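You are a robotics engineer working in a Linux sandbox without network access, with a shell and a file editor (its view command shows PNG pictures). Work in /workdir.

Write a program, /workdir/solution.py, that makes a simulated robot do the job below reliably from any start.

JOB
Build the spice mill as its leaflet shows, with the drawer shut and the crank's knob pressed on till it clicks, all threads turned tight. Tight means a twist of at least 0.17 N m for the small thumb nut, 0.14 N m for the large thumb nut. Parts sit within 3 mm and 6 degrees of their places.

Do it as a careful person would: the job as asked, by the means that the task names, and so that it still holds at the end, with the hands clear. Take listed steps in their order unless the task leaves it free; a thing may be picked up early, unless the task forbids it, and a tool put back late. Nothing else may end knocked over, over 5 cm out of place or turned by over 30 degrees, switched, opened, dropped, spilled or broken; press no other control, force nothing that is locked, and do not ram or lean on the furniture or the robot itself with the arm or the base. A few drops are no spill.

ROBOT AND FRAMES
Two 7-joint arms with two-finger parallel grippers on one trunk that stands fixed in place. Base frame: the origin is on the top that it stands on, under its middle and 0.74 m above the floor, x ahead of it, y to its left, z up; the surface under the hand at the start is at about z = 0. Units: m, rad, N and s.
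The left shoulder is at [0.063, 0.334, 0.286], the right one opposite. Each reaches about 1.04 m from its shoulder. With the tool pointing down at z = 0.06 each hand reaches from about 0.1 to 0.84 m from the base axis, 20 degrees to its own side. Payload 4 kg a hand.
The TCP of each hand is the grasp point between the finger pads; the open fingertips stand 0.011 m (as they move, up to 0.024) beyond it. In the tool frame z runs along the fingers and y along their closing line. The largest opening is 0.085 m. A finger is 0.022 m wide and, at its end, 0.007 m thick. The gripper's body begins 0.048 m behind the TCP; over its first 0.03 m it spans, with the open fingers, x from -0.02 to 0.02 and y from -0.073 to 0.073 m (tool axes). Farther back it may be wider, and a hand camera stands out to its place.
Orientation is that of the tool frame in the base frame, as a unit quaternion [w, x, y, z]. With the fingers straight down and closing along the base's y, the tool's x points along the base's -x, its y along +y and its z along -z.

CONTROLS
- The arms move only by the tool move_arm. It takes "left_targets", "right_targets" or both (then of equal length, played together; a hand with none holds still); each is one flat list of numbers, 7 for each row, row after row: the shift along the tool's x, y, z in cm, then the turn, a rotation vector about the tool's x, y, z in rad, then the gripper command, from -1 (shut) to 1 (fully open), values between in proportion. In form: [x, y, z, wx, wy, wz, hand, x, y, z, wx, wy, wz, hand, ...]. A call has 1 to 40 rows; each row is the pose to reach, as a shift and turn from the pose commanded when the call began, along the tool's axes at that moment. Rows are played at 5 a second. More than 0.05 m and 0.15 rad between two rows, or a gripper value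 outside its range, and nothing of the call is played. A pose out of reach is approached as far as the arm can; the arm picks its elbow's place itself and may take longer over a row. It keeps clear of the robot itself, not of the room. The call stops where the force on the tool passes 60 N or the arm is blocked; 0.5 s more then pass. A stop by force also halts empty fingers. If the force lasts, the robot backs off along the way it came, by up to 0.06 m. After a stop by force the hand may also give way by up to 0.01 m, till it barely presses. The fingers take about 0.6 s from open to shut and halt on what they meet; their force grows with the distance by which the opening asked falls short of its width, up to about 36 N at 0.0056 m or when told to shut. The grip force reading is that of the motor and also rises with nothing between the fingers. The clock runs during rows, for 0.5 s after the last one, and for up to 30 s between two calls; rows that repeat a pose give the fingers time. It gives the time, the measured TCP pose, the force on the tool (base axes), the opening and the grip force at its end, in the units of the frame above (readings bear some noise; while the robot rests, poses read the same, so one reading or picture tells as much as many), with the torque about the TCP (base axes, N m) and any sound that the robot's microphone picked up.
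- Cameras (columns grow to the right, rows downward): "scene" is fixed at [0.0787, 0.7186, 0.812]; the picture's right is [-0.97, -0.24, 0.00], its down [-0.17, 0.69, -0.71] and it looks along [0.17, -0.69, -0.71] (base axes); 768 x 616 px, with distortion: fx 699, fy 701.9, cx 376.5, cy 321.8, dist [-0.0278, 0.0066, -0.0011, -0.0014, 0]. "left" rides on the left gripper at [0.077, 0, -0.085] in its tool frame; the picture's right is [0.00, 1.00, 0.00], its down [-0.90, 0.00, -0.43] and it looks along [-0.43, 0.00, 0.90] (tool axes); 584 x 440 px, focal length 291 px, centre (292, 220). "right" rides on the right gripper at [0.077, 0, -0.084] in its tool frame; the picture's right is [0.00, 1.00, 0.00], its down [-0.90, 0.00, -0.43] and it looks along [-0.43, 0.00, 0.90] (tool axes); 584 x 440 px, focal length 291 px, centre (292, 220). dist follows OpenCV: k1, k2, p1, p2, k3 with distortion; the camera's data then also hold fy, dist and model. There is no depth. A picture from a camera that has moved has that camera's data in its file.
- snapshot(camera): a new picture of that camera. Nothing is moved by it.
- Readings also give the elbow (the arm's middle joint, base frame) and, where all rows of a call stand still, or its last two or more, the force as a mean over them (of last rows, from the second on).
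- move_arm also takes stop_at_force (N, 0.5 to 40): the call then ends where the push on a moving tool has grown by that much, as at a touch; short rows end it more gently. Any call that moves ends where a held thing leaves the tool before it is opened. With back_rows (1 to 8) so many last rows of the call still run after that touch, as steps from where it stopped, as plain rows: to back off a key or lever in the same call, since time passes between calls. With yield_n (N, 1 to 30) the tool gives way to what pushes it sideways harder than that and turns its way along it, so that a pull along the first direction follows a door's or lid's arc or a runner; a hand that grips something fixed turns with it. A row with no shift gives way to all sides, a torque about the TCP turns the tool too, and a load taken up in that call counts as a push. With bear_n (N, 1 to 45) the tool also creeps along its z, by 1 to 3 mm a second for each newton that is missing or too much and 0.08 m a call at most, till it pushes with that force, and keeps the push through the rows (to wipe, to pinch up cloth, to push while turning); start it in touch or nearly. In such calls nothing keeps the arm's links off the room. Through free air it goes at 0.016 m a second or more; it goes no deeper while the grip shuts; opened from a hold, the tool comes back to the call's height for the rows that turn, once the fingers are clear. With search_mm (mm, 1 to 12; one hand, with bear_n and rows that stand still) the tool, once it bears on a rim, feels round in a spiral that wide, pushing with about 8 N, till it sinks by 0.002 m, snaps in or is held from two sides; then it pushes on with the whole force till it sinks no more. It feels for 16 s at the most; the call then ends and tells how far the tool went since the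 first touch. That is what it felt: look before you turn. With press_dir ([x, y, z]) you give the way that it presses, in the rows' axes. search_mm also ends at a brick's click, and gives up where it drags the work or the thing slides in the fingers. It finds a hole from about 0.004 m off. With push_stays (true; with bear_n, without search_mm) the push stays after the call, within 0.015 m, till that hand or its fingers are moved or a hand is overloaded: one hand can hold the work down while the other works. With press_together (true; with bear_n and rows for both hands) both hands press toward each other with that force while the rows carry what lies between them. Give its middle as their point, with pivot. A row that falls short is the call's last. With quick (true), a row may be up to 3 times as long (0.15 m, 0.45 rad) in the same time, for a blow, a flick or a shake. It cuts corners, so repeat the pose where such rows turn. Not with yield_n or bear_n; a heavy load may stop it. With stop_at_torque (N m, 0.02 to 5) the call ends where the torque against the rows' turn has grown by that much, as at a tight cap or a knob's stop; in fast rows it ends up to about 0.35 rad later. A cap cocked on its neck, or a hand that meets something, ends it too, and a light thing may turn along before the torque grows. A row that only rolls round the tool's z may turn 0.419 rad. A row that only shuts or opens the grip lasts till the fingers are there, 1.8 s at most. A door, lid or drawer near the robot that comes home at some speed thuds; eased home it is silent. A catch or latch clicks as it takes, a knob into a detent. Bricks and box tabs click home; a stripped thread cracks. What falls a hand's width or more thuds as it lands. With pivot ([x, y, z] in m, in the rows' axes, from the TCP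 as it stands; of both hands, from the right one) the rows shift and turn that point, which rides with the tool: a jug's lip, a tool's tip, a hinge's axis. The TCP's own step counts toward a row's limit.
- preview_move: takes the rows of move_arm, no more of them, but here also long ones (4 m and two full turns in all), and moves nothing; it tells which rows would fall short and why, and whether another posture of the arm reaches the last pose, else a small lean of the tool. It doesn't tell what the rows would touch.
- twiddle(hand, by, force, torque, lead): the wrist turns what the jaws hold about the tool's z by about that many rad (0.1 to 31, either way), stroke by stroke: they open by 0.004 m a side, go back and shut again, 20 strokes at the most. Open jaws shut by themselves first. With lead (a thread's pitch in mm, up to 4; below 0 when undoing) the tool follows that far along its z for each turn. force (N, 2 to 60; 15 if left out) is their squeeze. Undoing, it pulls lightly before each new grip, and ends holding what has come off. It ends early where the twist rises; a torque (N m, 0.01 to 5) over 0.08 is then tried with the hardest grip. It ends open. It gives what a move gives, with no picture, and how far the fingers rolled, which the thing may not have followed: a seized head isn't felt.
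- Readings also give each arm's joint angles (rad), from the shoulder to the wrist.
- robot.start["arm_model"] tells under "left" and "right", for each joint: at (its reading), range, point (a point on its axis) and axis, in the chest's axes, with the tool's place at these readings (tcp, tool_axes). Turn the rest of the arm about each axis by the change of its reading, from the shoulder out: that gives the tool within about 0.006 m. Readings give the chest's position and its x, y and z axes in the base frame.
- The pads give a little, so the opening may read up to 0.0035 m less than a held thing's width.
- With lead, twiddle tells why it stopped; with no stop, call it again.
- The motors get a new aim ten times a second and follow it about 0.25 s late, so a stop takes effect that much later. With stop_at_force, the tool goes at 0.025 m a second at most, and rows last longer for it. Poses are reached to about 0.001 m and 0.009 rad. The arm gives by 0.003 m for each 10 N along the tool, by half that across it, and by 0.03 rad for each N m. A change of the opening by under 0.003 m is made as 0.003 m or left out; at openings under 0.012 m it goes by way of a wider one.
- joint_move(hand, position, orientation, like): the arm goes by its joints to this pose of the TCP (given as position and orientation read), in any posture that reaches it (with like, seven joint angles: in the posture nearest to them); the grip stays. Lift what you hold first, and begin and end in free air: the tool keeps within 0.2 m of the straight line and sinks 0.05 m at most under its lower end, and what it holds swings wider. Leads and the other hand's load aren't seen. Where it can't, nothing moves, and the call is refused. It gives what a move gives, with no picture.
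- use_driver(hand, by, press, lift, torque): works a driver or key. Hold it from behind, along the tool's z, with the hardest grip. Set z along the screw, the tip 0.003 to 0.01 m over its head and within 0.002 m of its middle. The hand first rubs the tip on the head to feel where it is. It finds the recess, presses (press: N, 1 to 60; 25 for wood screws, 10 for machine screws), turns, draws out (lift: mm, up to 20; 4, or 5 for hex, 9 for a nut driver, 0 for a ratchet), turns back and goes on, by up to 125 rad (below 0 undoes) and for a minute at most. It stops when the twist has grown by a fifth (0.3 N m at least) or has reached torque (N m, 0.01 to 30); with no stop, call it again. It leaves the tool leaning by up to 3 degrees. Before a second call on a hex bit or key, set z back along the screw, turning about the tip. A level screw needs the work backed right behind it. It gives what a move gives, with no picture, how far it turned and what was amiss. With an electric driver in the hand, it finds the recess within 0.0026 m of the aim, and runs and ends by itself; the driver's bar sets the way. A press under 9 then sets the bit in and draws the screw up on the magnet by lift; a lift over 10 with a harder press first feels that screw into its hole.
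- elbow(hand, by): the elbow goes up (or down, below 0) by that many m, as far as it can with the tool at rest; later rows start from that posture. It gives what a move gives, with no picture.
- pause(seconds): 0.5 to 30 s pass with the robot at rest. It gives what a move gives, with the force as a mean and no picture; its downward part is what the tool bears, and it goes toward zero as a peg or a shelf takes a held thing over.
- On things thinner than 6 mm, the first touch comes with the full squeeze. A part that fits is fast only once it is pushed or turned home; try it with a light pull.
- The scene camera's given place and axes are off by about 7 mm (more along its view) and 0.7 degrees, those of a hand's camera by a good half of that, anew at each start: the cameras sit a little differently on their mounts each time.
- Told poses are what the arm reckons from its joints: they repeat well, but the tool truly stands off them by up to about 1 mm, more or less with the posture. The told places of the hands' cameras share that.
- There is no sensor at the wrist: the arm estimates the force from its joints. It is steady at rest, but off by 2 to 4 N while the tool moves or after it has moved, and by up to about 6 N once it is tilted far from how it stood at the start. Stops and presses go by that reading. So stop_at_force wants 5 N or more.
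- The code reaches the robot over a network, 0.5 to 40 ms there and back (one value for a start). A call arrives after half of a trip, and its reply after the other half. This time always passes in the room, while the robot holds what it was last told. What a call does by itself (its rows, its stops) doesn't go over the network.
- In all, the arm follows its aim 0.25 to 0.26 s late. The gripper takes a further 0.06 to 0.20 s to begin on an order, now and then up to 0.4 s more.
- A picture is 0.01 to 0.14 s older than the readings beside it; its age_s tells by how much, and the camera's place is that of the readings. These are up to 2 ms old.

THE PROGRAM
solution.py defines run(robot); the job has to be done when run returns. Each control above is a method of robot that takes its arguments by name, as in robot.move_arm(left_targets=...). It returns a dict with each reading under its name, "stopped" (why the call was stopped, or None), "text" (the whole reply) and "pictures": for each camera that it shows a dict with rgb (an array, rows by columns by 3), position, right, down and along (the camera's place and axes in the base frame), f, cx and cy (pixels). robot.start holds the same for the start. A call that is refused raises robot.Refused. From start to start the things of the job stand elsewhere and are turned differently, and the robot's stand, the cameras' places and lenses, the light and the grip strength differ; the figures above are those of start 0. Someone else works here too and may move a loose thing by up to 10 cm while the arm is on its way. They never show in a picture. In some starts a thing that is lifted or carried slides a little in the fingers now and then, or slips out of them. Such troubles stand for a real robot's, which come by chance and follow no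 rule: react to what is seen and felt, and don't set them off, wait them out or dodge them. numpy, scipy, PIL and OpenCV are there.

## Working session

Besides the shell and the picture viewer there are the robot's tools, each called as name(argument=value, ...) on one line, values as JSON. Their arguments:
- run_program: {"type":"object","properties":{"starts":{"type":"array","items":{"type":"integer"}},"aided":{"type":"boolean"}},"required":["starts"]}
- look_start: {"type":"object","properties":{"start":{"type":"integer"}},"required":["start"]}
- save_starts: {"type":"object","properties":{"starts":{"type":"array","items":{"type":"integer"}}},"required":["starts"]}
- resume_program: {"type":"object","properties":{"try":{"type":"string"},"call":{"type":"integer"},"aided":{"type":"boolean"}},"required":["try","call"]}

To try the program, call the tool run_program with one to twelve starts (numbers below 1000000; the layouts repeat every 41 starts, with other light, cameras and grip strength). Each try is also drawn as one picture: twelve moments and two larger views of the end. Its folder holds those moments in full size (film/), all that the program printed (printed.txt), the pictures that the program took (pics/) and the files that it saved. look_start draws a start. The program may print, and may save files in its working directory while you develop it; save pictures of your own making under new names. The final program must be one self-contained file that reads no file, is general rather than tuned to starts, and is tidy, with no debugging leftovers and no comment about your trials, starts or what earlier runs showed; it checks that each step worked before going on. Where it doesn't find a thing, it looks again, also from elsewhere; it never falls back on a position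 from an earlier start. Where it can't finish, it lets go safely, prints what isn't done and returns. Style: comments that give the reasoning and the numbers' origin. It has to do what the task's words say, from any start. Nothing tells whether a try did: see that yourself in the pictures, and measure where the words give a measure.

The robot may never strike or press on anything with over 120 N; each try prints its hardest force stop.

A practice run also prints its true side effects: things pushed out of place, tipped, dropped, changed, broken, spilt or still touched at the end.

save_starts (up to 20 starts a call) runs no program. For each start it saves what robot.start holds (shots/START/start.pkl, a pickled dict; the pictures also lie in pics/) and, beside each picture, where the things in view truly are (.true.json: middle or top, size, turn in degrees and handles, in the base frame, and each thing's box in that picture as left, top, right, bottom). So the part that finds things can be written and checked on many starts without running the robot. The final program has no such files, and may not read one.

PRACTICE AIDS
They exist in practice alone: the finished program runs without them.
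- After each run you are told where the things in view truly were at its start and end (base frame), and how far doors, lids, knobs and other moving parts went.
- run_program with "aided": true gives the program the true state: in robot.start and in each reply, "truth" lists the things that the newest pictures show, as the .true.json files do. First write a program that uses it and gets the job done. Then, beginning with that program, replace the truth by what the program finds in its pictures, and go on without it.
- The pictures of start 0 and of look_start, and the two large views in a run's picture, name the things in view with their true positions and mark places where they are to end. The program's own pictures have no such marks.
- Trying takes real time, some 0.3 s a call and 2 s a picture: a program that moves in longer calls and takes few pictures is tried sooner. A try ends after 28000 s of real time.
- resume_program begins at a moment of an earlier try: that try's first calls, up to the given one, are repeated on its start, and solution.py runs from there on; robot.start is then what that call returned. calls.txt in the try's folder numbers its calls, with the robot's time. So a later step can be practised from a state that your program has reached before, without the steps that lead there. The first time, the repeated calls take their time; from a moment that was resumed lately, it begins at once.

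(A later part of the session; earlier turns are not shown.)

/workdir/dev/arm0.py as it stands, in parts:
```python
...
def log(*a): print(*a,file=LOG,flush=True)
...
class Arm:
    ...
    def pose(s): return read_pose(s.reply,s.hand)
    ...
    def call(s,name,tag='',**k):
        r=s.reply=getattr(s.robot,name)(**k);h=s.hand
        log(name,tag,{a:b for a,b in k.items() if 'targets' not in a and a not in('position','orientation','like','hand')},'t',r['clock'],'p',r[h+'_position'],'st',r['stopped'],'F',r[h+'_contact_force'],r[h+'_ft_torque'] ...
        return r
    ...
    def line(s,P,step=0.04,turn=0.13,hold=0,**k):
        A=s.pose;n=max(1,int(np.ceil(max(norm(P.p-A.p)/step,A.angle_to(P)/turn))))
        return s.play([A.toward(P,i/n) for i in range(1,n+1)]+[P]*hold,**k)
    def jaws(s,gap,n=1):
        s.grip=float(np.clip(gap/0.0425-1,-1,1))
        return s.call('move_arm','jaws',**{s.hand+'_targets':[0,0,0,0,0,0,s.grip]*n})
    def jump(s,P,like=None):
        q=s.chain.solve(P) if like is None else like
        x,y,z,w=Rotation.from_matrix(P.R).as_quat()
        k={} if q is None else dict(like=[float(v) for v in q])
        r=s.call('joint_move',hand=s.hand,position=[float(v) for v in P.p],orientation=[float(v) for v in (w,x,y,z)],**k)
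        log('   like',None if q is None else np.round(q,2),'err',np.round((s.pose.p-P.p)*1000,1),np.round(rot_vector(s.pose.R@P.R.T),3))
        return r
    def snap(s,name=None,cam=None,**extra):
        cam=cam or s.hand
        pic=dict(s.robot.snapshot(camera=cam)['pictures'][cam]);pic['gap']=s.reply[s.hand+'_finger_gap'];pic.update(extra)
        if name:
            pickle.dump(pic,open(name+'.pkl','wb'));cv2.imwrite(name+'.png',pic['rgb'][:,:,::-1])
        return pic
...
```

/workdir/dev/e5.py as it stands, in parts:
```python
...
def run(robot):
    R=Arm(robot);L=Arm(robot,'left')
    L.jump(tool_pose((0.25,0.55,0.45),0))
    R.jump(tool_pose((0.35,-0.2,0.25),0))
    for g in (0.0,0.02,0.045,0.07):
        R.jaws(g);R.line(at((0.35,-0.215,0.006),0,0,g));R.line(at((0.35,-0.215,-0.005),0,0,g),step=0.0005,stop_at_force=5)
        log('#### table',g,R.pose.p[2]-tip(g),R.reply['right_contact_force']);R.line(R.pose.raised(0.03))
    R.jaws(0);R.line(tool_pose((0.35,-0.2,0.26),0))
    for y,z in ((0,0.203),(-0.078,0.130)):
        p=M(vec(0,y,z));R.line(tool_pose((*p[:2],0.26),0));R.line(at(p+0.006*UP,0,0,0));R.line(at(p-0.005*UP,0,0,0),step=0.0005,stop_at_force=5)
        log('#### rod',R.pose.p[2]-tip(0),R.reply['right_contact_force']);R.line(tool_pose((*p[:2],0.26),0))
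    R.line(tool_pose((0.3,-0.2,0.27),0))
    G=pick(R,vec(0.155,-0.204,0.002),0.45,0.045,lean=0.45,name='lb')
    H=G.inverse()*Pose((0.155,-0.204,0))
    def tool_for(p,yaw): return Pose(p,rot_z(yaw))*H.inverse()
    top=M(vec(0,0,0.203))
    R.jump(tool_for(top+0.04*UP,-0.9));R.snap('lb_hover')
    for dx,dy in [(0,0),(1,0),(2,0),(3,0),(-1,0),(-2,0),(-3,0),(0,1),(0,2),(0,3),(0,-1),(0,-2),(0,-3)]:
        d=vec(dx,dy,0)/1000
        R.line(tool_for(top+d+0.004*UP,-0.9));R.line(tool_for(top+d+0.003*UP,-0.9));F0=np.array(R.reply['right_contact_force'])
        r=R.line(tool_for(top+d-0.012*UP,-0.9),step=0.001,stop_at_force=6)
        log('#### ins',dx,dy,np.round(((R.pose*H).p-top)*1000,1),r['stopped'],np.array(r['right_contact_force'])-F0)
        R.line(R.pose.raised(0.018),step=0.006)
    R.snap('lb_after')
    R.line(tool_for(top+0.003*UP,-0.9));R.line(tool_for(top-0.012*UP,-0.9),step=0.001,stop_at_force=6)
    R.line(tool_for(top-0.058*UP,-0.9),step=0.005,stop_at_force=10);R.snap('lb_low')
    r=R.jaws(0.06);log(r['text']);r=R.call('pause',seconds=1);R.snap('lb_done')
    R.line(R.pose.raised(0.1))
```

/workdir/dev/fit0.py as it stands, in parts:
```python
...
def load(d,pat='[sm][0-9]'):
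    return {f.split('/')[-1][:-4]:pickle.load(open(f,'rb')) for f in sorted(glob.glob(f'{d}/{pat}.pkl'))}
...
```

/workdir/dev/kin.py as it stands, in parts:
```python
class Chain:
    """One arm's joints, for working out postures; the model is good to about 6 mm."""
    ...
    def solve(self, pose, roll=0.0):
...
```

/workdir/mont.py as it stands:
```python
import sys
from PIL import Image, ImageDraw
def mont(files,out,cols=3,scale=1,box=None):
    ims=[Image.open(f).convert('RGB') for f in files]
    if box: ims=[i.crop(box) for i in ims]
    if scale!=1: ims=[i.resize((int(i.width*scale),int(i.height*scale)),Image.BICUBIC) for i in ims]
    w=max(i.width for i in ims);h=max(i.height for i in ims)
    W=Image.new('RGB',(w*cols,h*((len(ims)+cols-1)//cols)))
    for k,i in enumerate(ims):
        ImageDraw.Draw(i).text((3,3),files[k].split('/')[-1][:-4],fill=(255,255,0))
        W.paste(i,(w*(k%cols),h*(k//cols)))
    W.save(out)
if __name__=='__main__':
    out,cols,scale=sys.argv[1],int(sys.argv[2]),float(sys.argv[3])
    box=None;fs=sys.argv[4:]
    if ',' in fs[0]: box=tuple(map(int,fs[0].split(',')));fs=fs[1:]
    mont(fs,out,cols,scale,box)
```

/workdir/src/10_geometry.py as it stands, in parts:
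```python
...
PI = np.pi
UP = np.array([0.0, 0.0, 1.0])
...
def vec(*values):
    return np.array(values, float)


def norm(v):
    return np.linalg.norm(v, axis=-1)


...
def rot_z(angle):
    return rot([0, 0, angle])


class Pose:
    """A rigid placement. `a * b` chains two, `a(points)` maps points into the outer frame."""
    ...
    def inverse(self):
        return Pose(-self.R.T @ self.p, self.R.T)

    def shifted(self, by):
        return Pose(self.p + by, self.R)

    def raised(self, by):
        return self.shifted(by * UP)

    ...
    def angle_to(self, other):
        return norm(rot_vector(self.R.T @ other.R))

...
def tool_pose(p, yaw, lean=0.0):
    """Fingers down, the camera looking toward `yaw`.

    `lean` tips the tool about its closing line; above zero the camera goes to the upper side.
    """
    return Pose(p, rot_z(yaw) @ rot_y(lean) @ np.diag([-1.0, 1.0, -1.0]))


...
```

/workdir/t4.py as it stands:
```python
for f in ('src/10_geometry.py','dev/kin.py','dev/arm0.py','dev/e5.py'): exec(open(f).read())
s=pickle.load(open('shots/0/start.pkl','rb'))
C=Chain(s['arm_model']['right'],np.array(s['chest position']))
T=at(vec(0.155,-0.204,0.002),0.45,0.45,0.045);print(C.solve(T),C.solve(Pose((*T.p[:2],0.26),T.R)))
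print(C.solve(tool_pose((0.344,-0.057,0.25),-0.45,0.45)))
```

run_program(starts=[0])

```text
start 0: the program crashed; ended at 40 s after 17 calls; force stops 0; side effects: none; picture: runs/008_start0/film.png
truly, at the start (base frame, m): mill drawer middle [0.228, 0.168, 0.019], turned 116.0 degrees; lower burr middle [0.155, -0.204, 0.007], turned 97.0 degrees; copper bush middle [0.431, -0.26, 0.005], turned 90.0 degrees; upper burr middle [0.244, -0.009, 0.051], turned 142.0 degrees; green burr ring middle [0.46, -0.33, 0.018], turned -109.0 degrees; hopper middle [0.378, 0.215, 0.023], turned -83.0 degrees; pillar middle [0.426, -0.012, 0.018], turned 20.0 degrees; red fibre washer middle [0.235, 0.082, 0.004], turned -166.0 degrees; pillar middle [0.247, -0.095, 0.018], turned -42.0 degrees; red fibre washer middle [0.478, 0.079, 0.004], turned -12.0 degrees; hopper lid middle [0.448, -0.121, 0.011], turned -146.0 degrees; crank middle [0.366, -0.284, 0.014], turned 71.0 degrees; steel collar middle [0.249, -0.28, 0.004], turned -37.0 degrees; small thumb nut middle [0.182, 0.076, 0.007], turned 83.0 degrees; small thumb nut middle [0.248, 0.344, 0.007], turned 76.0 degrees; large thumb nut middle [0.251, -0.157, 0.007], turned -129.0 degrees
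truly, at the end (base frame, m): mill drawer middle [0.228, 0.168, 0.019], turned 116.0 degrees; lower burr middle [0.155, -0.204, 0.007], turned 97.0 degrees; copper bush middle [0.431, -0.26, 0.005], turned 90.0 degrees; upper burr middle [0.244, -0.009, 0.051], turned 142.0 degrees; green burr ring middle [0.46, -0.33, 0.018], turned -109.0 degrees; hopper middle [0.378, 0.215, 0.023], turned -83.0 degrees; pillar middle [0.426, -0.012, 0.018], turned 20.0 degrees; red fibre washer middle [0.235, 0.082, 0.004], turned -166.0 degrees; pillar middle [0.247, -0.095, 0.018], turned -42.0 degrees; red fibre washer middle [0.478, 0.079, 0.004], turned -12.0 degrees; hopper lid middle [0.448, -0.121, 0.011], turned -146.0 degrees; crank middle [0.366, -0.284, 0.014], turned 71.0 degrees; steel collar middle [0.249, -0.28, 0.004], turned -37.0 degrees; small thumb nut middle [0.182, 0.076, 0.007], turned 83.0 degrees; small thumb nut middle [0.248, 0.344, 0.007], turned 76.0 degrees; large thumb nut middle [0.251, -0.157, 0.007], turned -129.0 degrees
Traceback (most recent call last):
  File "solution.py", line 229, in run
    R.jaws(g);R.line(at((0.35,-0.215,0.006),0,0,g));R.line(at((0.35,-0.215,-0.005),0,0,g),step=0.0005,stop_at_force=5)
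                                                    ~~~~~~^^^^^^^^^^^^^^^^^^^^^^^^^^^^^^^^^^^^^^^^^^^^^^^^^^^^^^^^^^^^
  File "solution.py", line 185, in line
    return s.play([A.toward(P,i/n) for i in range(1,n+1)]+[P]*hold,**k)
           ~~~~~~^^^^^^^^^^^^^^^^^^^^^^^^^^^^^^^^^^^^^^^^^^^^^^^^^^^^^^
  File "solution.py", line 180, in play
    r=s.call('move_arm',**{s.hand+'_targets':[float(x) for x in rows]},**k)
  File "solution.py", line 172, in call
    r=s.reply=getattr(s.robot,name)(**k);h=s.hand
              ~~~~~~~~~~~~~~~~~~~~~^^^^^
Refused: targets must be a list of 7 to 280 entries
```

```bash
cd /workdir && grep '####' runs/008_start0/log.txt; tail -12 runs/008_start0/log.txt | cut -c1-300; grep jaws runs/008_start0/log.txt | cut -c1-200;  python3 mont.py v/a.png 3 1 runs/008_start0/lb_{pre,grip,held,hover,low,done}.png
```

```text
#### table 0.0 -0.0009308571865908229 [1.8, -0.5, 2.3]
#### table 0.02 -0.0005308571865908253 [1.2, -0.3, 3.3]
#### table 0.045 -0.00030471027401946654 [-1.0, -2.3, 1.2]
   err [-0.5 -0.3 -0.1] [-0.    -0.002  0.   ]
move_arm jaws {} t 32.1 p [0.3501, -0.2156, 0.0542] st None F [0.3, 0.8, -0.2] [-0.22, 0.09, -0.08] gap 0.0449 0.2 q [ 0.27  0.5  -0.13  2.28  0.15  0.37  2.62] {}
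move_arm  {} t 32.9 p [0.3498, -0.2151, 0.028] st None F [-0.1, -0.2, 2.4] [0.1, 0.18, 0.01] gap 0.0449 0.0 q [ 0.3   0.57 -0.09  2.3   0.18  0.28  2.58] {}
   err [-0.2 -0.1 -0.3] [ 0.    -0.002 -0.004]
move_arm  {'stop_at_force': 5} t 37.0 p [0.3502, -0.2147, 0.022] st stopped in row 18 (right hand): the force on the tool changed by as much as was asked; the commanded pose now lies on the row's line, as far along as the tool got F [-1.0, -2.3, 1.2] [0.34, 0.07, 0.08] gap 0.0449 0.0 q [ 0.31  0.59 
   err [0.2 0.3 4.7] [ 0.    -0.     0.006]
#### table 0.045 -0.00030471027401946654 [-1.0, -2.3, 1.2]
move_arm  {} t 37.9 p [0.3507, -0.2151, 0.0525] st None F [-0.1, -1.4, 0.9] [0.28, 0.14, -0.14] gap 0.0449 0.1 q [ 0.27  0.51 -0.13  2.27  0.18  0.38  2.59] {}
   err [ 0.5 -0.4  0.5] [-0.002  0.004 -0.   ]
move_arm jaws {} t 39.0 p [0.3502, -0.2147, 0.0523] st None F [-0.4, -1.2, 0.6] [0.28, -0.17, 0.03] gap 0.07 0.1 q [ 0.27  0.51 -0.13  2.27  0.18  0.37  2.59] {}
move_arm  {} t 39.7 p [0.3505, -0.2141, 0.0329] st None F [-3.9, -3.9, 27.7] [1.95, -0.08, 0.17] gap 0.0719 7.2 q [ 0.22  0.56 -0.16  2.31  0.2   0.25  2.6 ] {}
   err [ 0.5  0.9 10.4] [ 0.046 -0.012  0.004]
move_arm jaws {} t 18.6 p [0.3498, -0.2003, 0.2497] st None F [-1.1, -1.4, 1.5] [0.22, -0.06, 0.11] gap 0.0 29.2 q [ 0.48  0.09  0.06  1.96 -0.    1.09  2.72] {}
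move_arm jaws {} t 26.0 p [0.3506, -0.2147, 0.0539] st None F [0.5, 0.6, -1.8] [-0.13, 0.1, -0.07] gap 0.0201 0.0 q [ 0.3   0.5  -0.1   2.28  0.14  0.37  2.63] {}
move_arm jaws {} t 32.1 p [0.3501, -0.2156, 0.0542] st None F [0.3, 0.8, -0.2] [-0.22, 0.09, -0.08] gap 0.0449 0.2 q [ 0.27  0.5  -0.13  2.28  0.15  0.37  2.62] {}
move_arm jaws {} t 39.0 p [0.3502, -0.2147, 0.0523] st None F [-0.4, -1.2, 0.6] [0.28, -0.17, 0.03] gap 0.07 0.1 q [ 0.27  0.51 -0.13  2.27  0.18  0.37  2.59] {}Traceback (most recent call last):
  File "/workdir/mont.py", line 17, in <module>
    mont(fs,out,cols,scale,box)
    ~~~~^^^^^^^^^^^^^^^^^^^^^^^
  File "/workdir/mont.py", line 4, in mont
    ims=[Image.open(f).convert('RGB') for f in files]
         ~~~~~~~~~~^^^
    fp = builtins.open(filename, "rb")
FileNotFoundError: [Errno 2] No such file or directory: 'runs/008_start0/lb_pre.png'
```

View /workdir/v/a.png

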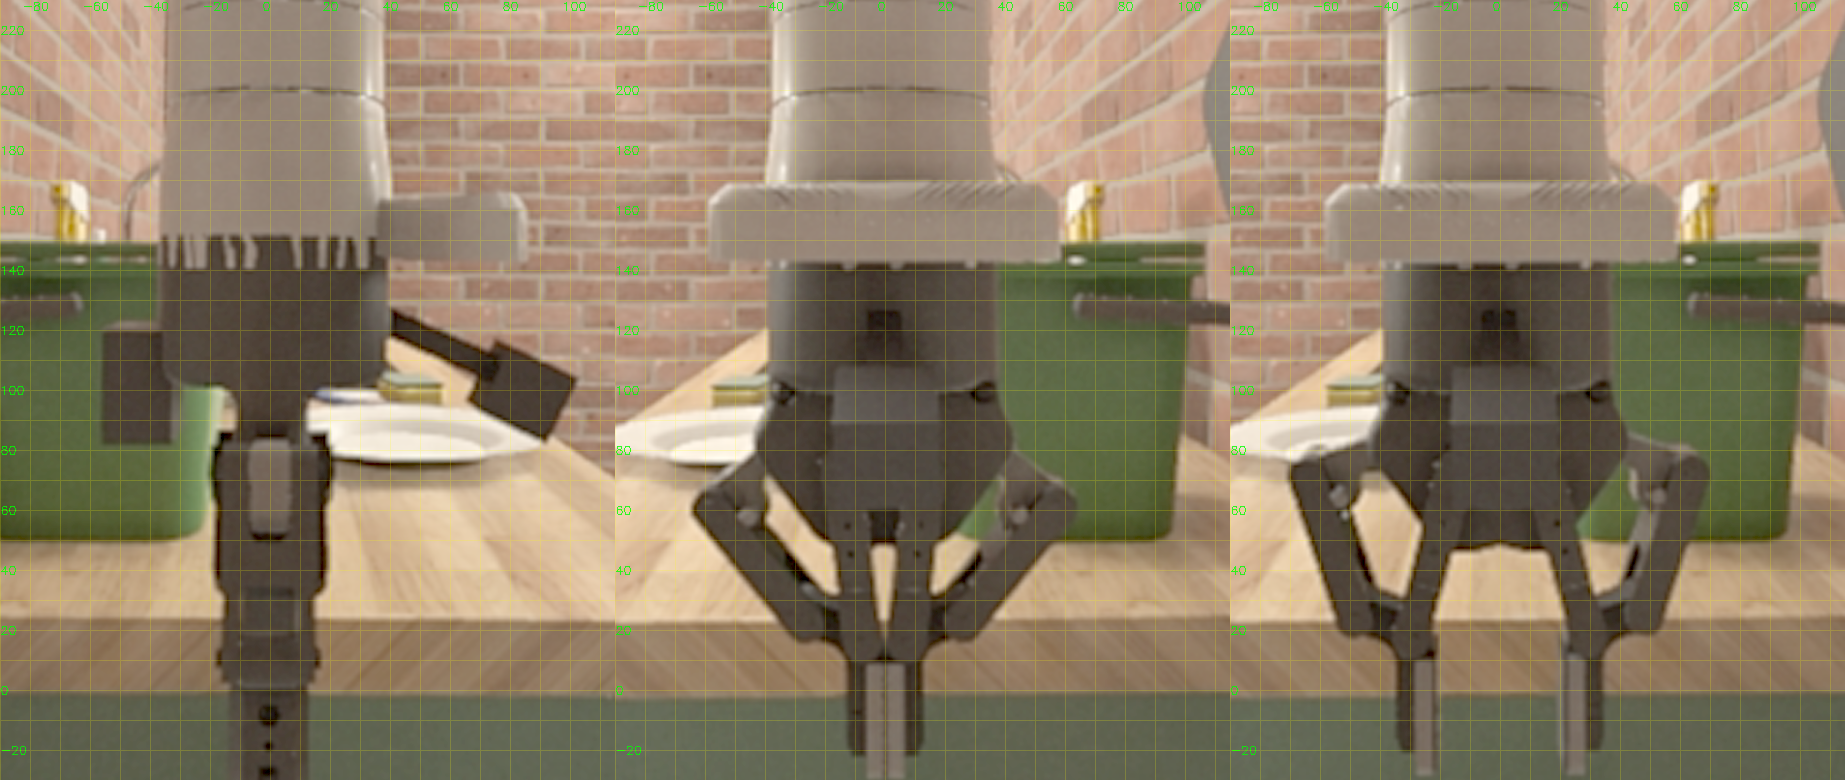

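```bash
cd /workdir && python3 - <<'E'
s=open('dev/e5.py').read()
a=s.index("    for g in (0.0,0.02");b=s.index("    R.jaws(0);R.line(tool_pose((0.35,-0.2,0.26),0))")
s=s[:a]+s[b:]
s=s.replace('-0.0431','-0.0436').replace('0.45,0.045,lean=0.45','0.2,0.045,lean=0.45').replace('-0.9','-0.6')
open('dev/e5.py','w').write(s)
s=open('dev/arm0.py').read()
s=s.replace("A.angle_to(P)/turn))))\n","A.angle_to(P)/turn))));n=min(n,40-hold)\n")
open('dev/arm0.py','w').write(s)
E
cat src/10_geometry.py dev/kin.py dev/arm0.py dev/e5.py > solution.py; sed -i 's/,0.45,0.45,0.045)/,0.2,0.45,0.045)/' t4.py; python3 t4.py
```

```text
[ 0.5742  0.6751  0.      2.4052 -0.3333  0.5076  3.0956] [ 0.5742  0.0383  0.      2.0942 -0.1613  1.4335  2.824 ]
[ 0.4834  0.4325  0.      1.5962 -0.3625  1.4043  2.3219]
```

run_program(starts=[0])

```text
start 0: the program ran to its end; ended at 127 s after 87 calls; force stops 0; side effects: none; picture: runs/009_start0/film.png
truly, at the start (base frame, m): mill drawer middle [0.228, 0.168, 0.019], turned 116.0 degrees; lower burr middle [0.155, -0.204, 0.007], turned 97.0 degrees; copper bush middle [0.431, -0.26, 0.005], turned 90.0 degrees; upper burr middle [0.244, -0.009, 0.051], turned 142.0 degrees; green burr ring middle [0.46, -0.33, 0.018], turned -109.0 degrees; hopper middle [0.378, 0.215, 0.023], turned -83.0 degrees; pillar middle [0.426, -0.012, 0.018], turned 20.0 degrees; red fibre washer middle [0.235, 0.082, 0.004], turned -166.0 degrees; pillar middle [0.247, -0.095, 0.018], turned -42.0 degrees; red fibre washer middle [0.478, 0.079, 0.004], turned -12.0 degrees; hopper lid middle [0.448, -0.121, 0.011], turned -146.0 degrees; crank middle [0.366, -0.284, 0.014], turned 71.0 degrees; steel collar middle [0.249, -0.28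, 0.004], turned -37.0 degrees; small thumb nut middle [0.182, 0.076, 0.007], turned 83.0 degrees; small thumb nut middle [0.248, 0.344, 0.007], turned 76.0 degrees; large thumb nut middle [0.251, -0.157, 0.007], turned -129.0 degrees
truly, at the end (base frame, m): mill drawer middle [0.228, 0.168, 0.019], turned 116.0 degrees; lower burr middle [0.345, -0.057, 0.073], turned 47.0 degrees; copper bush middle [0.431, -0.26, 0.005], turned 90.0 degrees; upper burr middle [0.244, -0.009, 0.051], turned 142.0 degrees; green burr ring middle [0.46, -0.33, 0.018], turned -109.0 degrees; hopper middle [0.378, 0.215, 0.023], turned -83.0 degrees; pillar middle [0.426, -0.012, 0.018], turned 20.0 degrees; red fibre washer middle [0.235, 0.082, 0.004], turned -166.0 degrees; pillar middle [0.247, -0.095, 0.018], turned -42.0 degrees; red fibre washer middle [0.478, 0.079, 0.004], turned -12.0 degrees; hopper lid middle [0.448, -0.121, 0.011], turned -146.0 degrees; crank middle [0.366, -0.284, 0.014], turned 71.0 degrees; steel collar middle [0.249, -0.28, 0.004], turned -37.0 degrees; small thumb nut middle [0.182, 0.076, 0.007], turned 83.0 degrees; small thumb nut middle [0.248, 0.344, 0.007], turned 76.0 degrees; large thumb nut middle [0.251, -0.157, 0.007], turned -129.0 degrees
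```

```bash
cd /workdir && grep '####' runs/009_start0/log.txt | cut -c1-70,220-; tail -32 runs/009_start0/log.txt | cut -c1-200; grep jaws runs/009_start0/log.txt | cut -c1-200;  python3 mont.py v/a.png 3 1 runs/009_start0/lb_{pre,grip,held,hover,low,done}.png
```

```text
#### rod 0.2026691428134092 [0.3, -0.5, 0.7]
#### rod 0.1295691428134092 [0.3, -2.1, 3.0]
#### ins 0 0 [  0.7   0.3 -11.4] None [ 0.3 -3.4  0.8]
#### ins 1 0 [  0.5   0.3 -11.9] None [ 0.1 -1.6  1.1]
#### ins 2 0 [  1.4   0.2 -12.7] None [0.6 0.2 3.6]
#### ins 3 0 [ 2.5  0.1 -1. ] stopped in row 8 (right hand): the force
#### ins -1 0 [ 0.2 -0.1 -1.8] stopped in row 9 (right hand): the forc
#### ins -2 0 [-2.2  0.5 -0.4] stopped in row 8 (right hand): the forc
#### ins -3 0 [-3.   0.3 -0.3] stopped in row 7 (right hand): the forc
#### ins 0 1 [ -0.1   0.6 -11.9] None [1.1 1.2 0.3]
#### ins 0 2 [ 0.3  2.6 -0.1] stopped in row 7 (right hand): the force
#### ins 0 3 [0.4 2.4 0.1] stopped in row 7 (right hand): the force on
#### ins 0 -1 [ -0.3  -0.5 -11.4] None [-0.3  1.9  1.6]
#### ins 0 -2 [  0.   -0.6 -12.2] None [0.  2.2 0.5]
#### ins 0 -3 [-0.4 -2.7  0.1] stopped in row 7 (right hand): the forc
move_arm  {} t 117.1 p [0.3539, -0.0609, 0.23] st None F [0.9, 0.3, 2.0] [-0.2, 0.05, 0.07] gap 0.0446 34.0 q [ 0.43  0.48 -0.07  1.59 -0.32  1.37  2.36] {}
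   err [ 0.1 -0.2 -0.7] [ 0.004 -0.004  0.001]
move_arm  {'stop_at_force': 6} t 120.7 p [0.3541, -0.0602, 0.216] st None F [-0.4, 0.6, 1.7] [-0.31, -0.15, 0.16] gap 0.0446 33.2 q [ 0.43  0.5  -0.07  1.61 -0.32  1.34  2.37] {}
   err [0.3 0.5 0.3] [0.001 0.003 0.001]
move_arm  {'stop_at_force': 10} t 123.2 p [0.3533, -0.0608, 0.1699] st None F [1.3, -0.2, 1.5] [-0.13, -0.03, 0.17] gap 0.0446 33.8 q [ 0.43  0.56 -0.08  1.67 -0.32  1.22  2.4 ] {}
   err [-0.5 -0.1  0.2] [-0.005  0.004  0.002]
move_arm jaws {} t 124.1 p [0.3534, -0.0608, 0.17] st None F [1.7, -0.6, 3.1] [-0.11, 0.07, 0.2] gap 0.0597 0.0 q [ 0.43  0.56 -0.08  1.67 -0.32  1.22  2.4 ] {}
clock: 124.1
left_position: [0.25, 0.5502, 0.4498]
left_orientation: [0.0, 0.003, 1.0, -0.001]
left_contact_force: [-0.9, -0.9, 0.4]
left_mean force: [-0.8, -0.9, 0.44]
left_ft_torque: [-0.06, -0.18, 0.07]
left_finger_gap: 0.0851
left_finger_force: 0.0
left_joint angles: [-0.733, -0.049, 0.124, 1.449, 0.005, 1.742, -2.279]
left_elbow: [0.042, 0.3208, 0.706]
right_position: [0.3534, -0.0608, 0.17]
right_orientation: [-0.217, 0.194, 0.956, 0.041]
right_contact_force: [1.7, -0.6, 3.1]
right_mean force: [1.58, -0.57, 2.73]
right_ft_torque: [-0.11, 0.07, 0.2]
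right_finger_gap: 0.0597
right_finger_force: 0.0
right_joint angles: [0.426, 0.562, -0.082, 1.672, -0.318, 1.215, 2.396]
right_elbow: [0.266, -0.2429, 0.6421]
right joints allow a turn about the tool's z of: [6.283, -2.094]
chest position: [-0.0001, 0.0003, 0.2857]
chest axes: [[1.0, 0.0, 0.0], [0.0, 1.0, 0.0], [0.0, 0.0, 1.0]]
pause  {'seconds': 1} t 125.6 p [0.3533, -0.0608, 0.1699] st None F [1.6, -0.5, 3.1] [-0.11, 0.06, 0.2] gap 0.0597 0.0 q [ 0.43  0.56 -0.08  1.67 -0.32  1.22  2.4 ] {}
move_arm  {} t 126.8 p [0.3538, -0.0616, 0.2705] st None F [1.1, -0.8, 2.0] [0.0, 0.05, -0.3] gap 0.0597 0.1 q [ 0.44  0.44 -0.07  1.52 -0.31  1.48  2.31] {}
   err [ 0.5 -0.8  0.6] [ 0.    -0.004 -0.004]
move_arm jaws {} t 18.6 p [0.3504, -0.1999, 0.2496] st None F [-1.1, -0.5, -0.1] [0.08, 0.0, 0.15] gap 0.0 28.5 q [ 0.4   0.09 -0.02  1.96  0.    1.09  2.72] {}
move_arm jaws {} t 37.5 p [0.1646, -0.2018, 0.2601] st None F [1.6, 0.1, 1.6] [0.03, 0.22, 0.0] gap 0.0611 0.1 q [ 0.39  0.05 -0.19  2.09 -0.16  1.43  2.81] {}
move_arm jaws {} t 42.7 p [0.1653, -0.2015, 0.0247] st None F [0.7, 0.6, 10.5] [0.01, 0.04, -0.06] gap 0.0449 35.6 q [ 0.35  0.69 -0.3   2.4   0.02  0.48  2.69] {}
move_arm jaws {} t 124.1 p [0.3534, -0.0608, 0.17] st None F [1.7, -0.6, 3.1] [-0.11, 0.07, 0.2] gap 0.0597 0.0 q [ 0.43  0.56 -0.08  1.67 -0.32  1.22  2.4 ] {}
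```

View /workdir/v/a.png

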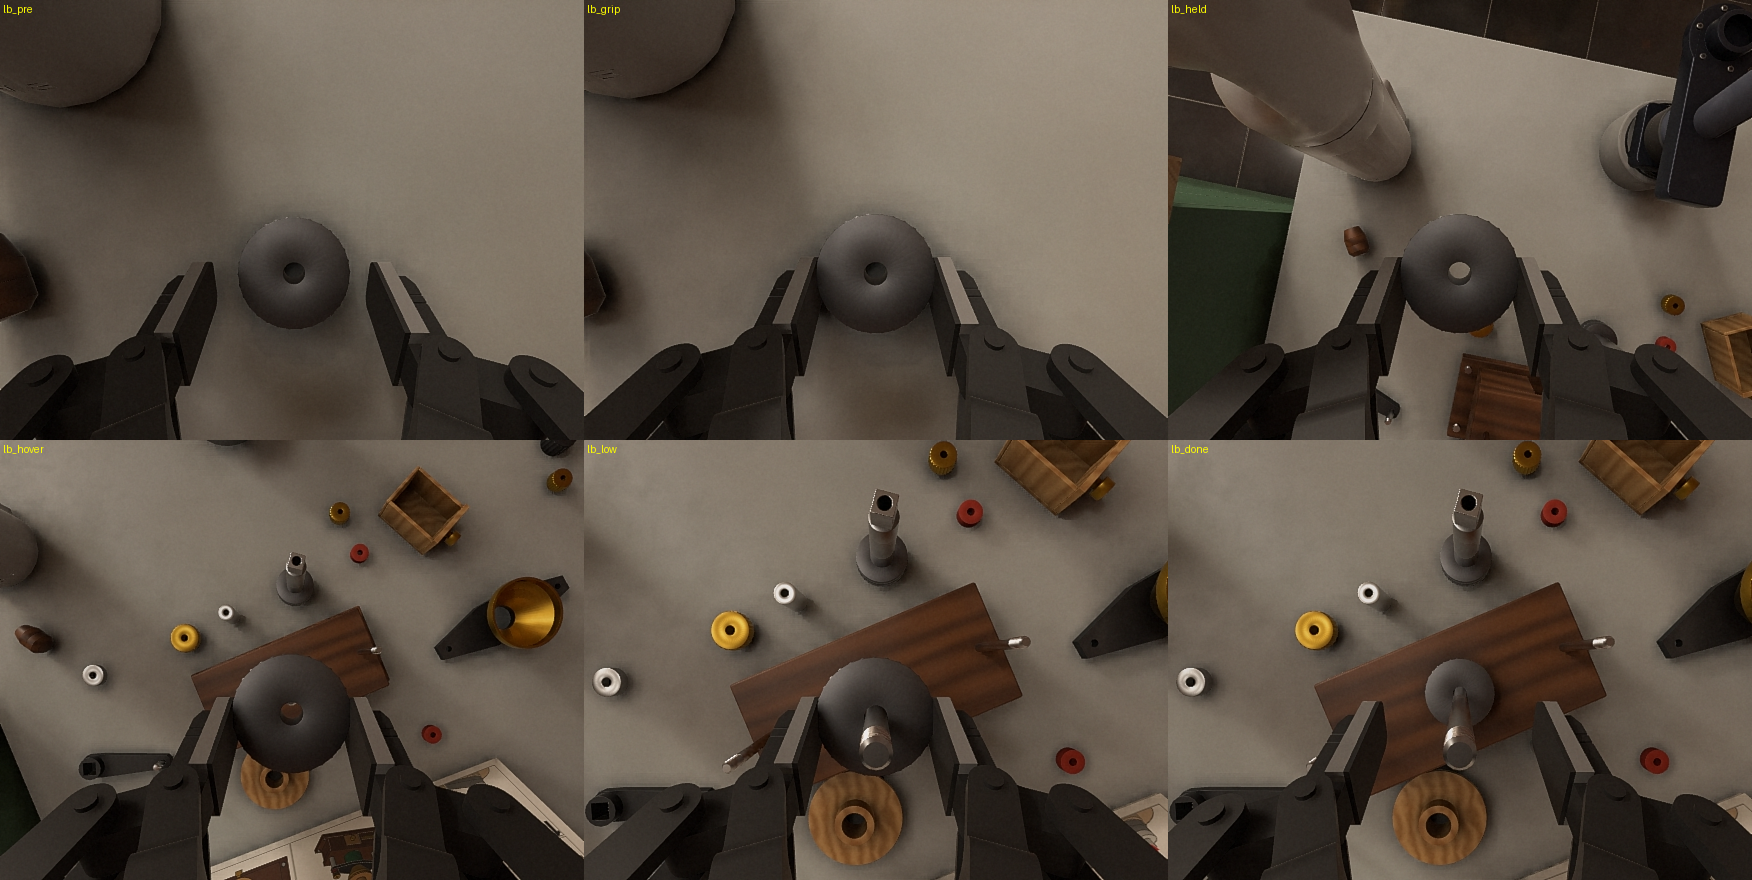

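```bash
cd /workdir
cat > dev/e6.py <<'E'
def tip(g): return 0.011+np.sqrt(0.05715**2-(g/2-0.005)**2)-0.0436
M=Pose((0.34385,-0.05697,0),rot_z(0.0015))
def at(p,yaw,lean,g,back=0.0):
    T=tool_pose(p,yaw,lean);return T.shifted(-T.R[:,2]*(tip(g)-back))
def truth(R,name,near):
    r=R.robot.snapshot(camera='right');t=r['truth'];t=t['things'] if isinstance(t,dict) else t
    c=[x for x in t if x['name']==name];c.sort(key=lambda x:norm(vec(*x['centre'][:2])-near))
    log('truth',c[0] if c else None);return c[0] if c else None
def hover(R,T,z=0.27): R.jump(Pose((*T.p[:2],z),T.R))
def pick(R,name,P,local,yaw,g,lean=0,back=0.0,op=0.014,z=0.27):
    T=at(P(vec(*local)),yaw,lean,g,back)
    hover(R,T);R.jaws(min(g+op,0.085))
    R.line(T.raised(0.06));R.snap(name+'_pre');R.line(T.raised(0.015),step=0.015)
    R.line(T,step=0.005);R.jaws(0)
    G=R.pose;log('#### grip',name,R.reply['right_finger_gap'],R.reply['right_contact_force'])
    R.line(T.raised(0.02),step=0.01);R.line(Pose((*T.p[:2],z),T.R))
    R.snap(name+'_held',part=((G.inverse()*P).p,(G.inverse()*P).R))
    return G.inverse()*P
def insert(R,name,H,goal,entry,g,low=0.0,probe=0.007,z=0.27,release=True):
    T=lambda dz,d=0:goal.shifted(d+dz*UP)*H.inverse()
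    e=entry-goal.p[2]
    hover(R,T(0),max(z,T(e+0.02).p[2]));R.line(T(e+0.012));R.snap(name+'_hover')
    for k,d in enumerate([vec(0,0,0)]+[0.002*vec(np.cos(a),np.sin(a),0) for a in np.arange(6)*PI/3]):
        R.line(T(e+0.003,d),step=0.004);r=R.line(T(max(e-probe,low),d),step=0.001,stop_at_force=6)
        log('#### ins',name,k,np.round(((R.pose*H).p-goal.p)*1000,1),bool(r['stopped']))
        if not r['stopped'] or not release: break
    if not release: return
    d=(R.pose*H).p-goal.p;d[2]=0
    if e-probe>low+0.006: R.line(T(low+0.005,d),step=0.005,stop_at_force=10)
    r=R.line(T(low-0.004,d),step=0.001,stop_at_force=6)
    log('#### seat',name,np.round((R.pose*H).p*1000,1),bool(r['stopped']))
    R.snap(name+'_low');R.jaws(g+0.01);R.line(Pose((*R.pose.p[:2],z),R.pose.R),step=0.02);R.snap(name+'_done')
def P(x,y,yaw=0): return Pose((x,y,0),rot_z(np.radians(yaw)))
def G(y,z,yaw): return M*Pose((0,y,z),rot_z(yaw))
def drawer(R):
    D=P(0.228,0.168,116);a=np.radians(116)
    H=pick(R,'drawer',D,(0,-0.022,0.012),a+PI/2,0.055,z=0.2)
    T=lambda x,z:M*Pose((x,0,z),rot_z(-PI/2))*H.inverse()
    hover(R,T(-0.095,0),0.27);R.line(T(-0.095,0.12));R.snap('drawer_hover')
    R.line(T(-0.095,0.06),step=0.02)
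    R.line(T(-0.095,0.016),step=0.01,stop_at_force=8);R.snap('drawer_front')
    R.line(T(-0.050,0.016),step=0.003,stop_at_force=8)
    R.line(T(-0.050,0.008),step=0.001,stop_at_force=5);log('#### drawer floor',(M.inverse()*R.pose*H).p)
    R.jaws(0.07);R.line(R.pose.raised(0.07),step=0.02);R.snap('drawer_half');R.jaws(0)
    Q=lambda x,z:at(M(vec(x,0,z)),0,0,0)
    R.line(Q(-0.115,0.09));R.line(Q(-0.115,0.028),step=0.01);R.line(Q(-0.075,0.028),step=0.004,stop_at_force=25)
    R.line(Q(-0.060,0.028),step=0.001,stop_at_force=15);log('#### drawer shut',M.inverse()(R.pose.p))
    R.line(Q(-0.09,0.028));R.line(Q(-0.09,0.2));R.snap('drawer_done');truth(R,'mill drawer',(0.34,-0.057))
def nut(R,name,P0,g,y,entry,seat,torque):
    H=pick(R,name,P0,(0,0,0.004),0 if P0.p[1]>0 else PI,g)
    insert(R,name,H,G(y,seat,0),entry,g,release=False)
    R.snap(name+'_low')
    for k in range(4):
        r=R.call('twiddle',hand='right',by=25,force=15,torque=torque,lead=1.0);log(r['text'][:600]);R.snap(name+'_tw%d'%k)
        log('#### nut',name,(R.pose*H).p,{k:v for k,v in r.items() if not k.startswith(('left','right_','chest','text','pict','clock','truth'))})
        truth(R,'small thumb nut' if g<0.03 else 'large thumb nut',M(vec(0,y,0))[:2])
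        if r['stopped']: break
    R.line(Pose((*R.pose.p[:2],0.28),R.pose.R),step=0.02)
def run(robot):
    R=Arm(robot);L=Arm(robot,'left')
    L.jump(tool_pose((0.25,0.6,0.45),0))
    H=pick(R,'lburr',P(0.155,-0.204),(0,0,0.006),0.2,0.045,0.45);insert(R,'lburr',H,G(0,0.066,-0.6),0.2027,0.045)
    H=pick(R,'bush',P(0.431,-0.26),(0,0,0.0055),PI,0.018,0.45,back=-0.0);insert(R,'bush',H,G(0,0.080,0),0.2027,0.018)
    H=pick(R,'uburr',P(0.244,-0.009,52),(0,0,0.087),np.radians(52+180),0.0136);insert(R,'uburr',H,G(0,0.080,PI),0.2027,0.0136,z=0.36)
    H=pick(R,'pillar1',P(0.247,-0.095),(0,0,0.016),0,0.018);insert(R,'pillar1',H,G(-0.078,0.066,0),0.1296,0.018)
    H=pick(R,'pillar2',P(0.426,-0.012),(0,0,0.016),PI,0.018);insert(R,'pillar2',H,G(0.078,0.066,0),0.1296,0.018)
    H=pick(R,'ring',P(0.46,-0.33),(0,0,0.02),1.0,0.058,0.45);insert(R,'ring',H,G(0,0.066,-1.0),0.2027,0.058)
    drawer(R)
E
cat src/10_geometry.py dev/kin.py dev/arm0.py dev/e6.py > solution.py
```

```text
(no output)
```

run_program(starts=[0], aided=true)

```text
start 0: the program crashed; ended at 76 s after 45 calls; force stops 0; side effects: mill bush is still touched; picture: runs/010_start0/film.png
truly, at the start (base frame, m): mill drawer middle [0.228, 0.168, 0.019], turned 116.0 degrees; lower burr middle [0.155, -0.204, 0.007], turned 97.0 degrees; copper bush middle [0.431, -0.26, 0.005], turned 90.0 degrees; upper burr middle [0.244, -0.009, 0.051], turned 142.0 degrees; green burr ring middle [0.46, -0.33, 0.018], turned -109.0 degrees; hopper middle [0.378, 0.215, 0.023], turned -83.0 degrees; pillar middle [0.426, -0.012, 0.018], turned 20.0 degrees; red fibre washer middle [0.235, 0.082, 0.004], turned -166.0 degrees; pillar middle [0.247, -0.095, 0.018], turned -42.0 degrees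; red fibre washer middle [0.478, 0.079, 0.004], turned -12.0 degrees; hopper lid middle [0.448, -0.121, 0.011], turned -146.0 degrees; crank middle [0.366, -0.284, 0.014], turned 71.0 degrees; steel collar middle [0.249, -0.28, 0.004], turned -37.0 degrees; small thumb nut middle [0.182, 0.076, 0.007], turned 83.0 degrees; small thumb nut middle [0.248, 0.344, 0.007], turned 76.0 degrees; large thumb nut middle [0.251, -0.157, 0.007], turned -129.0 degrees
truly, at the end (base frame, m): mill drawer middle [0.228, 0.168, 0.019], turned 116.0 degrees; lower burr middle [0.154, -0.203, 0.007], turned 88.0 degrees; copper bush middle [0.431, -0.26, 0.247], turned 90.0 degrees; upper burr middle [0.244, -0.009, 0.051], turned 142.0 degrees; green burr ring middle [0.46, -0.33, 0.018], turned -109.0 degrees; hopper middle [0.378, 0.215, 0.023], turned -83.0 degrees; pillar middle [0.426, -0.012, 0.018], turned 20.0 degrees; red fibre washer middle [0.235, 0.082, 0.004], turned -166.0 degrees; pillar middle [0.247, -0.095, 0.018], turned -42.0 degrees; red fibre washer middle [0.478, 0.079, 0.004], turned -12.0 degrees; hopper lid middle [0.448, -0.121, 0.011], turned -146.0 degrees; crank middle [0.366, -0.284, 0.014], turned 71.0 degrees; steel collar middle [0.249, -0.28, 0.004], turned -37.0 degrees; small thumb nut middle [0.182, 0.076, 0.007], turned 83.0 degrees; small thumb nut middle [0.248, 0.344, 0.007], turned 76.0 degrees; large thumb nut middle [0.251, -0.157, 0.007], turned -129.0 degrees
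Traceback (most recent call last):
  File "solution.py", line 270, in run
    H=pick(R,'bush',P(0.431,-0.26),(0,0,0.0055),PI,0.018,0.45,back=-0.0);insert(R,'bush',H,G(0,0.080,0),0.2027,0.018)
                                                                         ~~~~~~^^^^^^^^^^^^^^^^^^^^^^^^^^^^^^^^^^^^^^
  File "solution.py", line 229, in insert
    hover(R,T(0),max(z,T(e+0.02).p[2]));R.line(T(e+0.012));R.snap(name+'_hover')
    ~~~~~^^^^^^^^^^^^^^^^^^^^^^^^^^^^^^
  File "solution.py", line 216, in hover
    def hover(R,T,z=0.27): R.jump(Pose((*T.p[:2],z),T.R))
                           ~~~~~~^^^^^^^^^^^^^^^^^^^^^^^^
  File "solution.py", line 193, in jump
    r=s.call('joint_move',hand=s.hand,position=[float(v) for v in P.p],orientation=[float(v) for v in (w,x,y,z)],**k)
  File "solution.py", line 172, in call
    r=s.reply=getattr(s.robot,name)(**k);h=s.hand
              ~~~~~~~~~~~~~~~~~~~~~^^^^^
Refused: it found no way there; nothing moved
```

```bash
cd /workdir; grep -E '####|truth' runs/010_start0/log.txt | cut -c1-250; grep -iE 'sound|hear|thud|click|held' runs/010_start0/log.txt | cut -c1-400; ls runs/010_start0/*.png | wc -l
```

```text
#### grip lburr 0.0449 [0.4, 0.4, 3.2]
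#### ins lburr 0 [  0.4  -0.3 134.2] True
#### ins lburr 1 [  1.6   0.3 133.8] True
#### ins lburr 2 [  1.9   1.6 134.1] True
#### ins lburr 3 [ -1.6   1.7 135.3] True
#### ins lburr 4 [ -1.9  -0.4 135.3] True
#### ins lburr 5 [ -0.7  -1.7 134.5] True
#### ins lburr 6 [  0.8  -1.6 133.7] True
#### seat lburr [344.9 -58.6 199.6] True
#### grip bush 0.0182 [0.8, 0.4, -0.5]
move_arm  {} t 25.4 p [0.1639, -0.2022, 0.1763] st stopped in row 4 (right hand): the held thing left the tool; the commanded pose is now the measured one F [-0.6, 0.9, 0.9] [-0.29, -0.12, -0.06] gap 0.0 26.3 q [ 0.24  0.22 -0.4   2.25 -0.11  1.1   2.76] {}
8
```

```bash
cd /workdir && grep -v '^   err' runs/010_start0/log.txt | cut -c1-260 | sed -n '8,14p;44,70p'; cat > t4.py <<'E'
for f in ('src/10_geometry.py','dev/kin.py','dev/arm0.py','dev/e6.py'): exec(open(f).read())
s=pickle.load(open('shots/0/start.pkl','rb'))
C=Chain(s['arm_model']['right'],np.array(s['chest position']))
print(C.solve(tool_pose((0.334,-0.057,0.27),PI,0.45)))
print(C.solve(tool_pose((0.421,-0.26,0.27),PI,0.45)))
E
python3 t4.py
```

```text
move_arm  {} t 21.7 p [0.1642, -0.2024, 0.0257] st None F [0.1, 1.1, 3.5] [-0.16, -0.3, 0.08] gap 0.0591 0.1 q [ 0.43  0.67 -0.19  2.4  -0.11  0.49  2.84] {}
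move_arm jaws {} t 23.3 p [0.1643, -0.2024, 0.0258] st None F [0.4, 0.4, 3.2] [-0.06, -0.28, 0.04] gap 0.0449 35.8 q [ 0.43  0.67 -0.2   2.4  -0.11  0.49  2.84] {}
#### grip lburr 0.0449 [0.4, 0.4, 3.2]
move_arm  {} t 24.2 p [0.1641, -0.2014, 0.0457] st None F [0.7, 0.3, -1.5] [-0.22, 0.04, -0.13] gap 0.0449 35.3 q [ 0.39  0.61 -0.25  2.39 -0.07  0.57  2.78] {}
move_arm  {} t 25.4 p [0.1639, -0.2022, 0.1763] st stopped in row 4 (right hand): the held thing left the tool; the commanded pose is now the measured one F [-0.6, 0.9, 0.9] [-0.29, -0.12, -0.06] gap 0.0 26.3 q [ 0.24  0.22 -0.4   2.25 -0.11  1.1   2.76] {}
joint_move  {} t 28.0 p [0.3527, -0.0607, 0.2699] st None F [-0.9, -0.4, 0.9] [-0.21, -0.11, -0.18] gap 0.0 26.8 q [ 0.51  0.44  0.04  1.52 -0.35  1.5   2.36] {}
   like [ 0.48  0.44  0.    1.52 -0.34  1.49  2.35] err [ 0.3  0.2 -0.1] [-0.003  0.003  0.002]
move_arm jaws {} t 66.1 p [0.4206, -0.2603, 0.2699] st None F [-0.6, -0.3, 0.3] [0.24, 0.05, 0.06] gap 0.0323 0.0 q [ 0.26 -0.09 -0.02  2.18  0.2   0.62 -0.43] {}
move_arm  {} t 67.8 p [0.4198, -0.2604, 0.0868] st None F [2.4, -0.6, 1.0] [0.1, 0.47, 0.2] gap 0.0323 0.0 q [ 0.74  0.44  0.58  2.52  0.55 -0.24 -0.83] {}
move_arm  {} t 70.2 p [0.4205, -0.2602, 0.0432] st None F [1.1, -0.2, -0.7] [0.16, 0.17, 0.15] gap 0.0323 0.0 q [-0.06  0.65 -0.48  2.53 -0.78 -0.6   0.51] {}
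move_arm  {} t 71.5 p [0.4209, -0.2599, 0.0281] st None F [1.0, 0.4, -0.4] [0.02, 0.15, 0.3] gap 0.0323 0.1 q [-0.29  0.87 -0.84  2.53 -0.96 -0.89  0.73] {}
move_arm jaws {} t 72.6 p [0.4208, -0.26, 0.028] st None F [0.8, 0.4, -0.5] [0.01, 0.12, 0.3] gap 0.0182 35.1 q [-0.29  0.87 -0.84  2.53 -0.95 -0.88  0.73] {}
#### grip bush 0.0182 [0.8, 0.4, -0.5]
move_arm  {} t 73.5 p [0.4202, -0.2598, 0.0476] st None F [3.2, 1.3, 0.1] [-0.17, 0.33, -0.07] gap 0.0182 35.7 q [-0.31  0.78 -0.86  2.52 -1.02 -0.79  0.78] {}
move_arm  {} t 76.0 p [0.4196, -0.2589, 0.2697] st None F [3.0, -2.2, -0.3] [0.4, 0.44, 0.13] gap 0.0182 35.6 q [-1.3   0.31 -1.86  2.15 -2.39 -0.8   2.16] {}
[ 1.0941  0.0798  0.      2.0118  0.5158  0.9006 -1.3886]
[ 0.2935 -0.0854  0.      2.1763  0.2157  0.6286 -0.4411]
```

```bash
cd /workdir
python3 - <<'E'
s=open('dev/e6.py').read()
s=s.replace("def pick(R,name,P,local,yaw,g,lean=0,back=0.0,op=0.014,z=0.27):\n","""NAMES=dict(lburr='lower burr',bush='copper bush',uburr='upper burr',pillar='pillar',ring='green burr ring',drawer='mill drawer',hopper='hopper',washer='red fibre washer',snut='small thumb nut',lnut='large thumb nut',lid='hopper lid',crank='crank',collar='steel collar',knob='crank knob')
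def pick(R,name,P,local,yaw,g,lean=0,back=0.0,op=0.014,z=0.27):
    for k in range(3):
        T=at(P(vec(*local)),yaw,lean,g,back);hover(R,T)
        t=truth(R,NAMES[name.rstrip('12')],P.p[:2])
        if t and name not in('crank','drawer','knob'): P=Pose((*t['centre'][:2],P.p[2]),P.R)
        H=pick1(R,name,P,local,yaw,g,lean,back,op,z)
        if R.reply['right_finger_gap']>0.004: return H
def pick1(R,name,P,local,yaw,g,lean=0,back=0.0,op=0.014,z=0.27):
""")
s=s.replace("(0,0,0.0055),PI,0.018,0.45,back=-0.0);insert(R,'bush',H,G(0,0.080,0)","(0,0,0.0055),-0.4,0.018,0.45);insert(R,'bush',H,G(0,0.080,0)")
s=s.replace("1.0,0.058,0.45);insert(R,'ring',H,G(0,0.066,-1.0)","0.6,0.058,0.45);insert(R,'ring',H,G(0,0.066,-0.6)")
s=s.replace("    drawer(R)\n","""    H=pick(R,'hopper',P(0.378,0.215,-83),(0,0,0.036),np.radians(-83),0.08,op=0.005);insert(R,'hopper',H,G(0,0.1025,-PI/2),0.2027,0.075,z=0.3)
    H=pick(R,'washer1',P(0.235,0.082),(0,0,0.0015),0,0.022);insert(R,'washer1',H,G(-0.078,0.111,0),0.1296,0.022)
    H=pick(R,'washer2',P(0.478,0.079),(0,0,0.0015),PI,0.022);insert(R,'washer2',H,G(0.078,0.111,0),0.1296,0.022)
    nut(R,'snut1',P(0.182,0.076),0.0234,-0.078,0.1296,0.119,0.22)
    nut(R,'snut2',P(0.248,0.344),0.0234,0.078,0.1296,0.119,0.22)
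""")
s=s.replace("    H=pick(R,'lburr'","    drawer(R)\n    H=pick(R,'lburr'")
s=s.replace("    H=pick(R,'drawer',D,(0,-0.022,0.012),a+PI/2,0.055,z=0.2)","    H=pick(R,'drawer',D,(0,-0.022,0.016),a+PI/2,0.055,z=0.27)")
open('dev/e6.py','w').write(s)
E
cat src/10_geometry.py dev/kin.py dev/arm0.py dev/e6.py > solution.py; grep -n "drawer(R)" solution.py
```

```text
250:def drawer(R):
277:    drawer(R)
```

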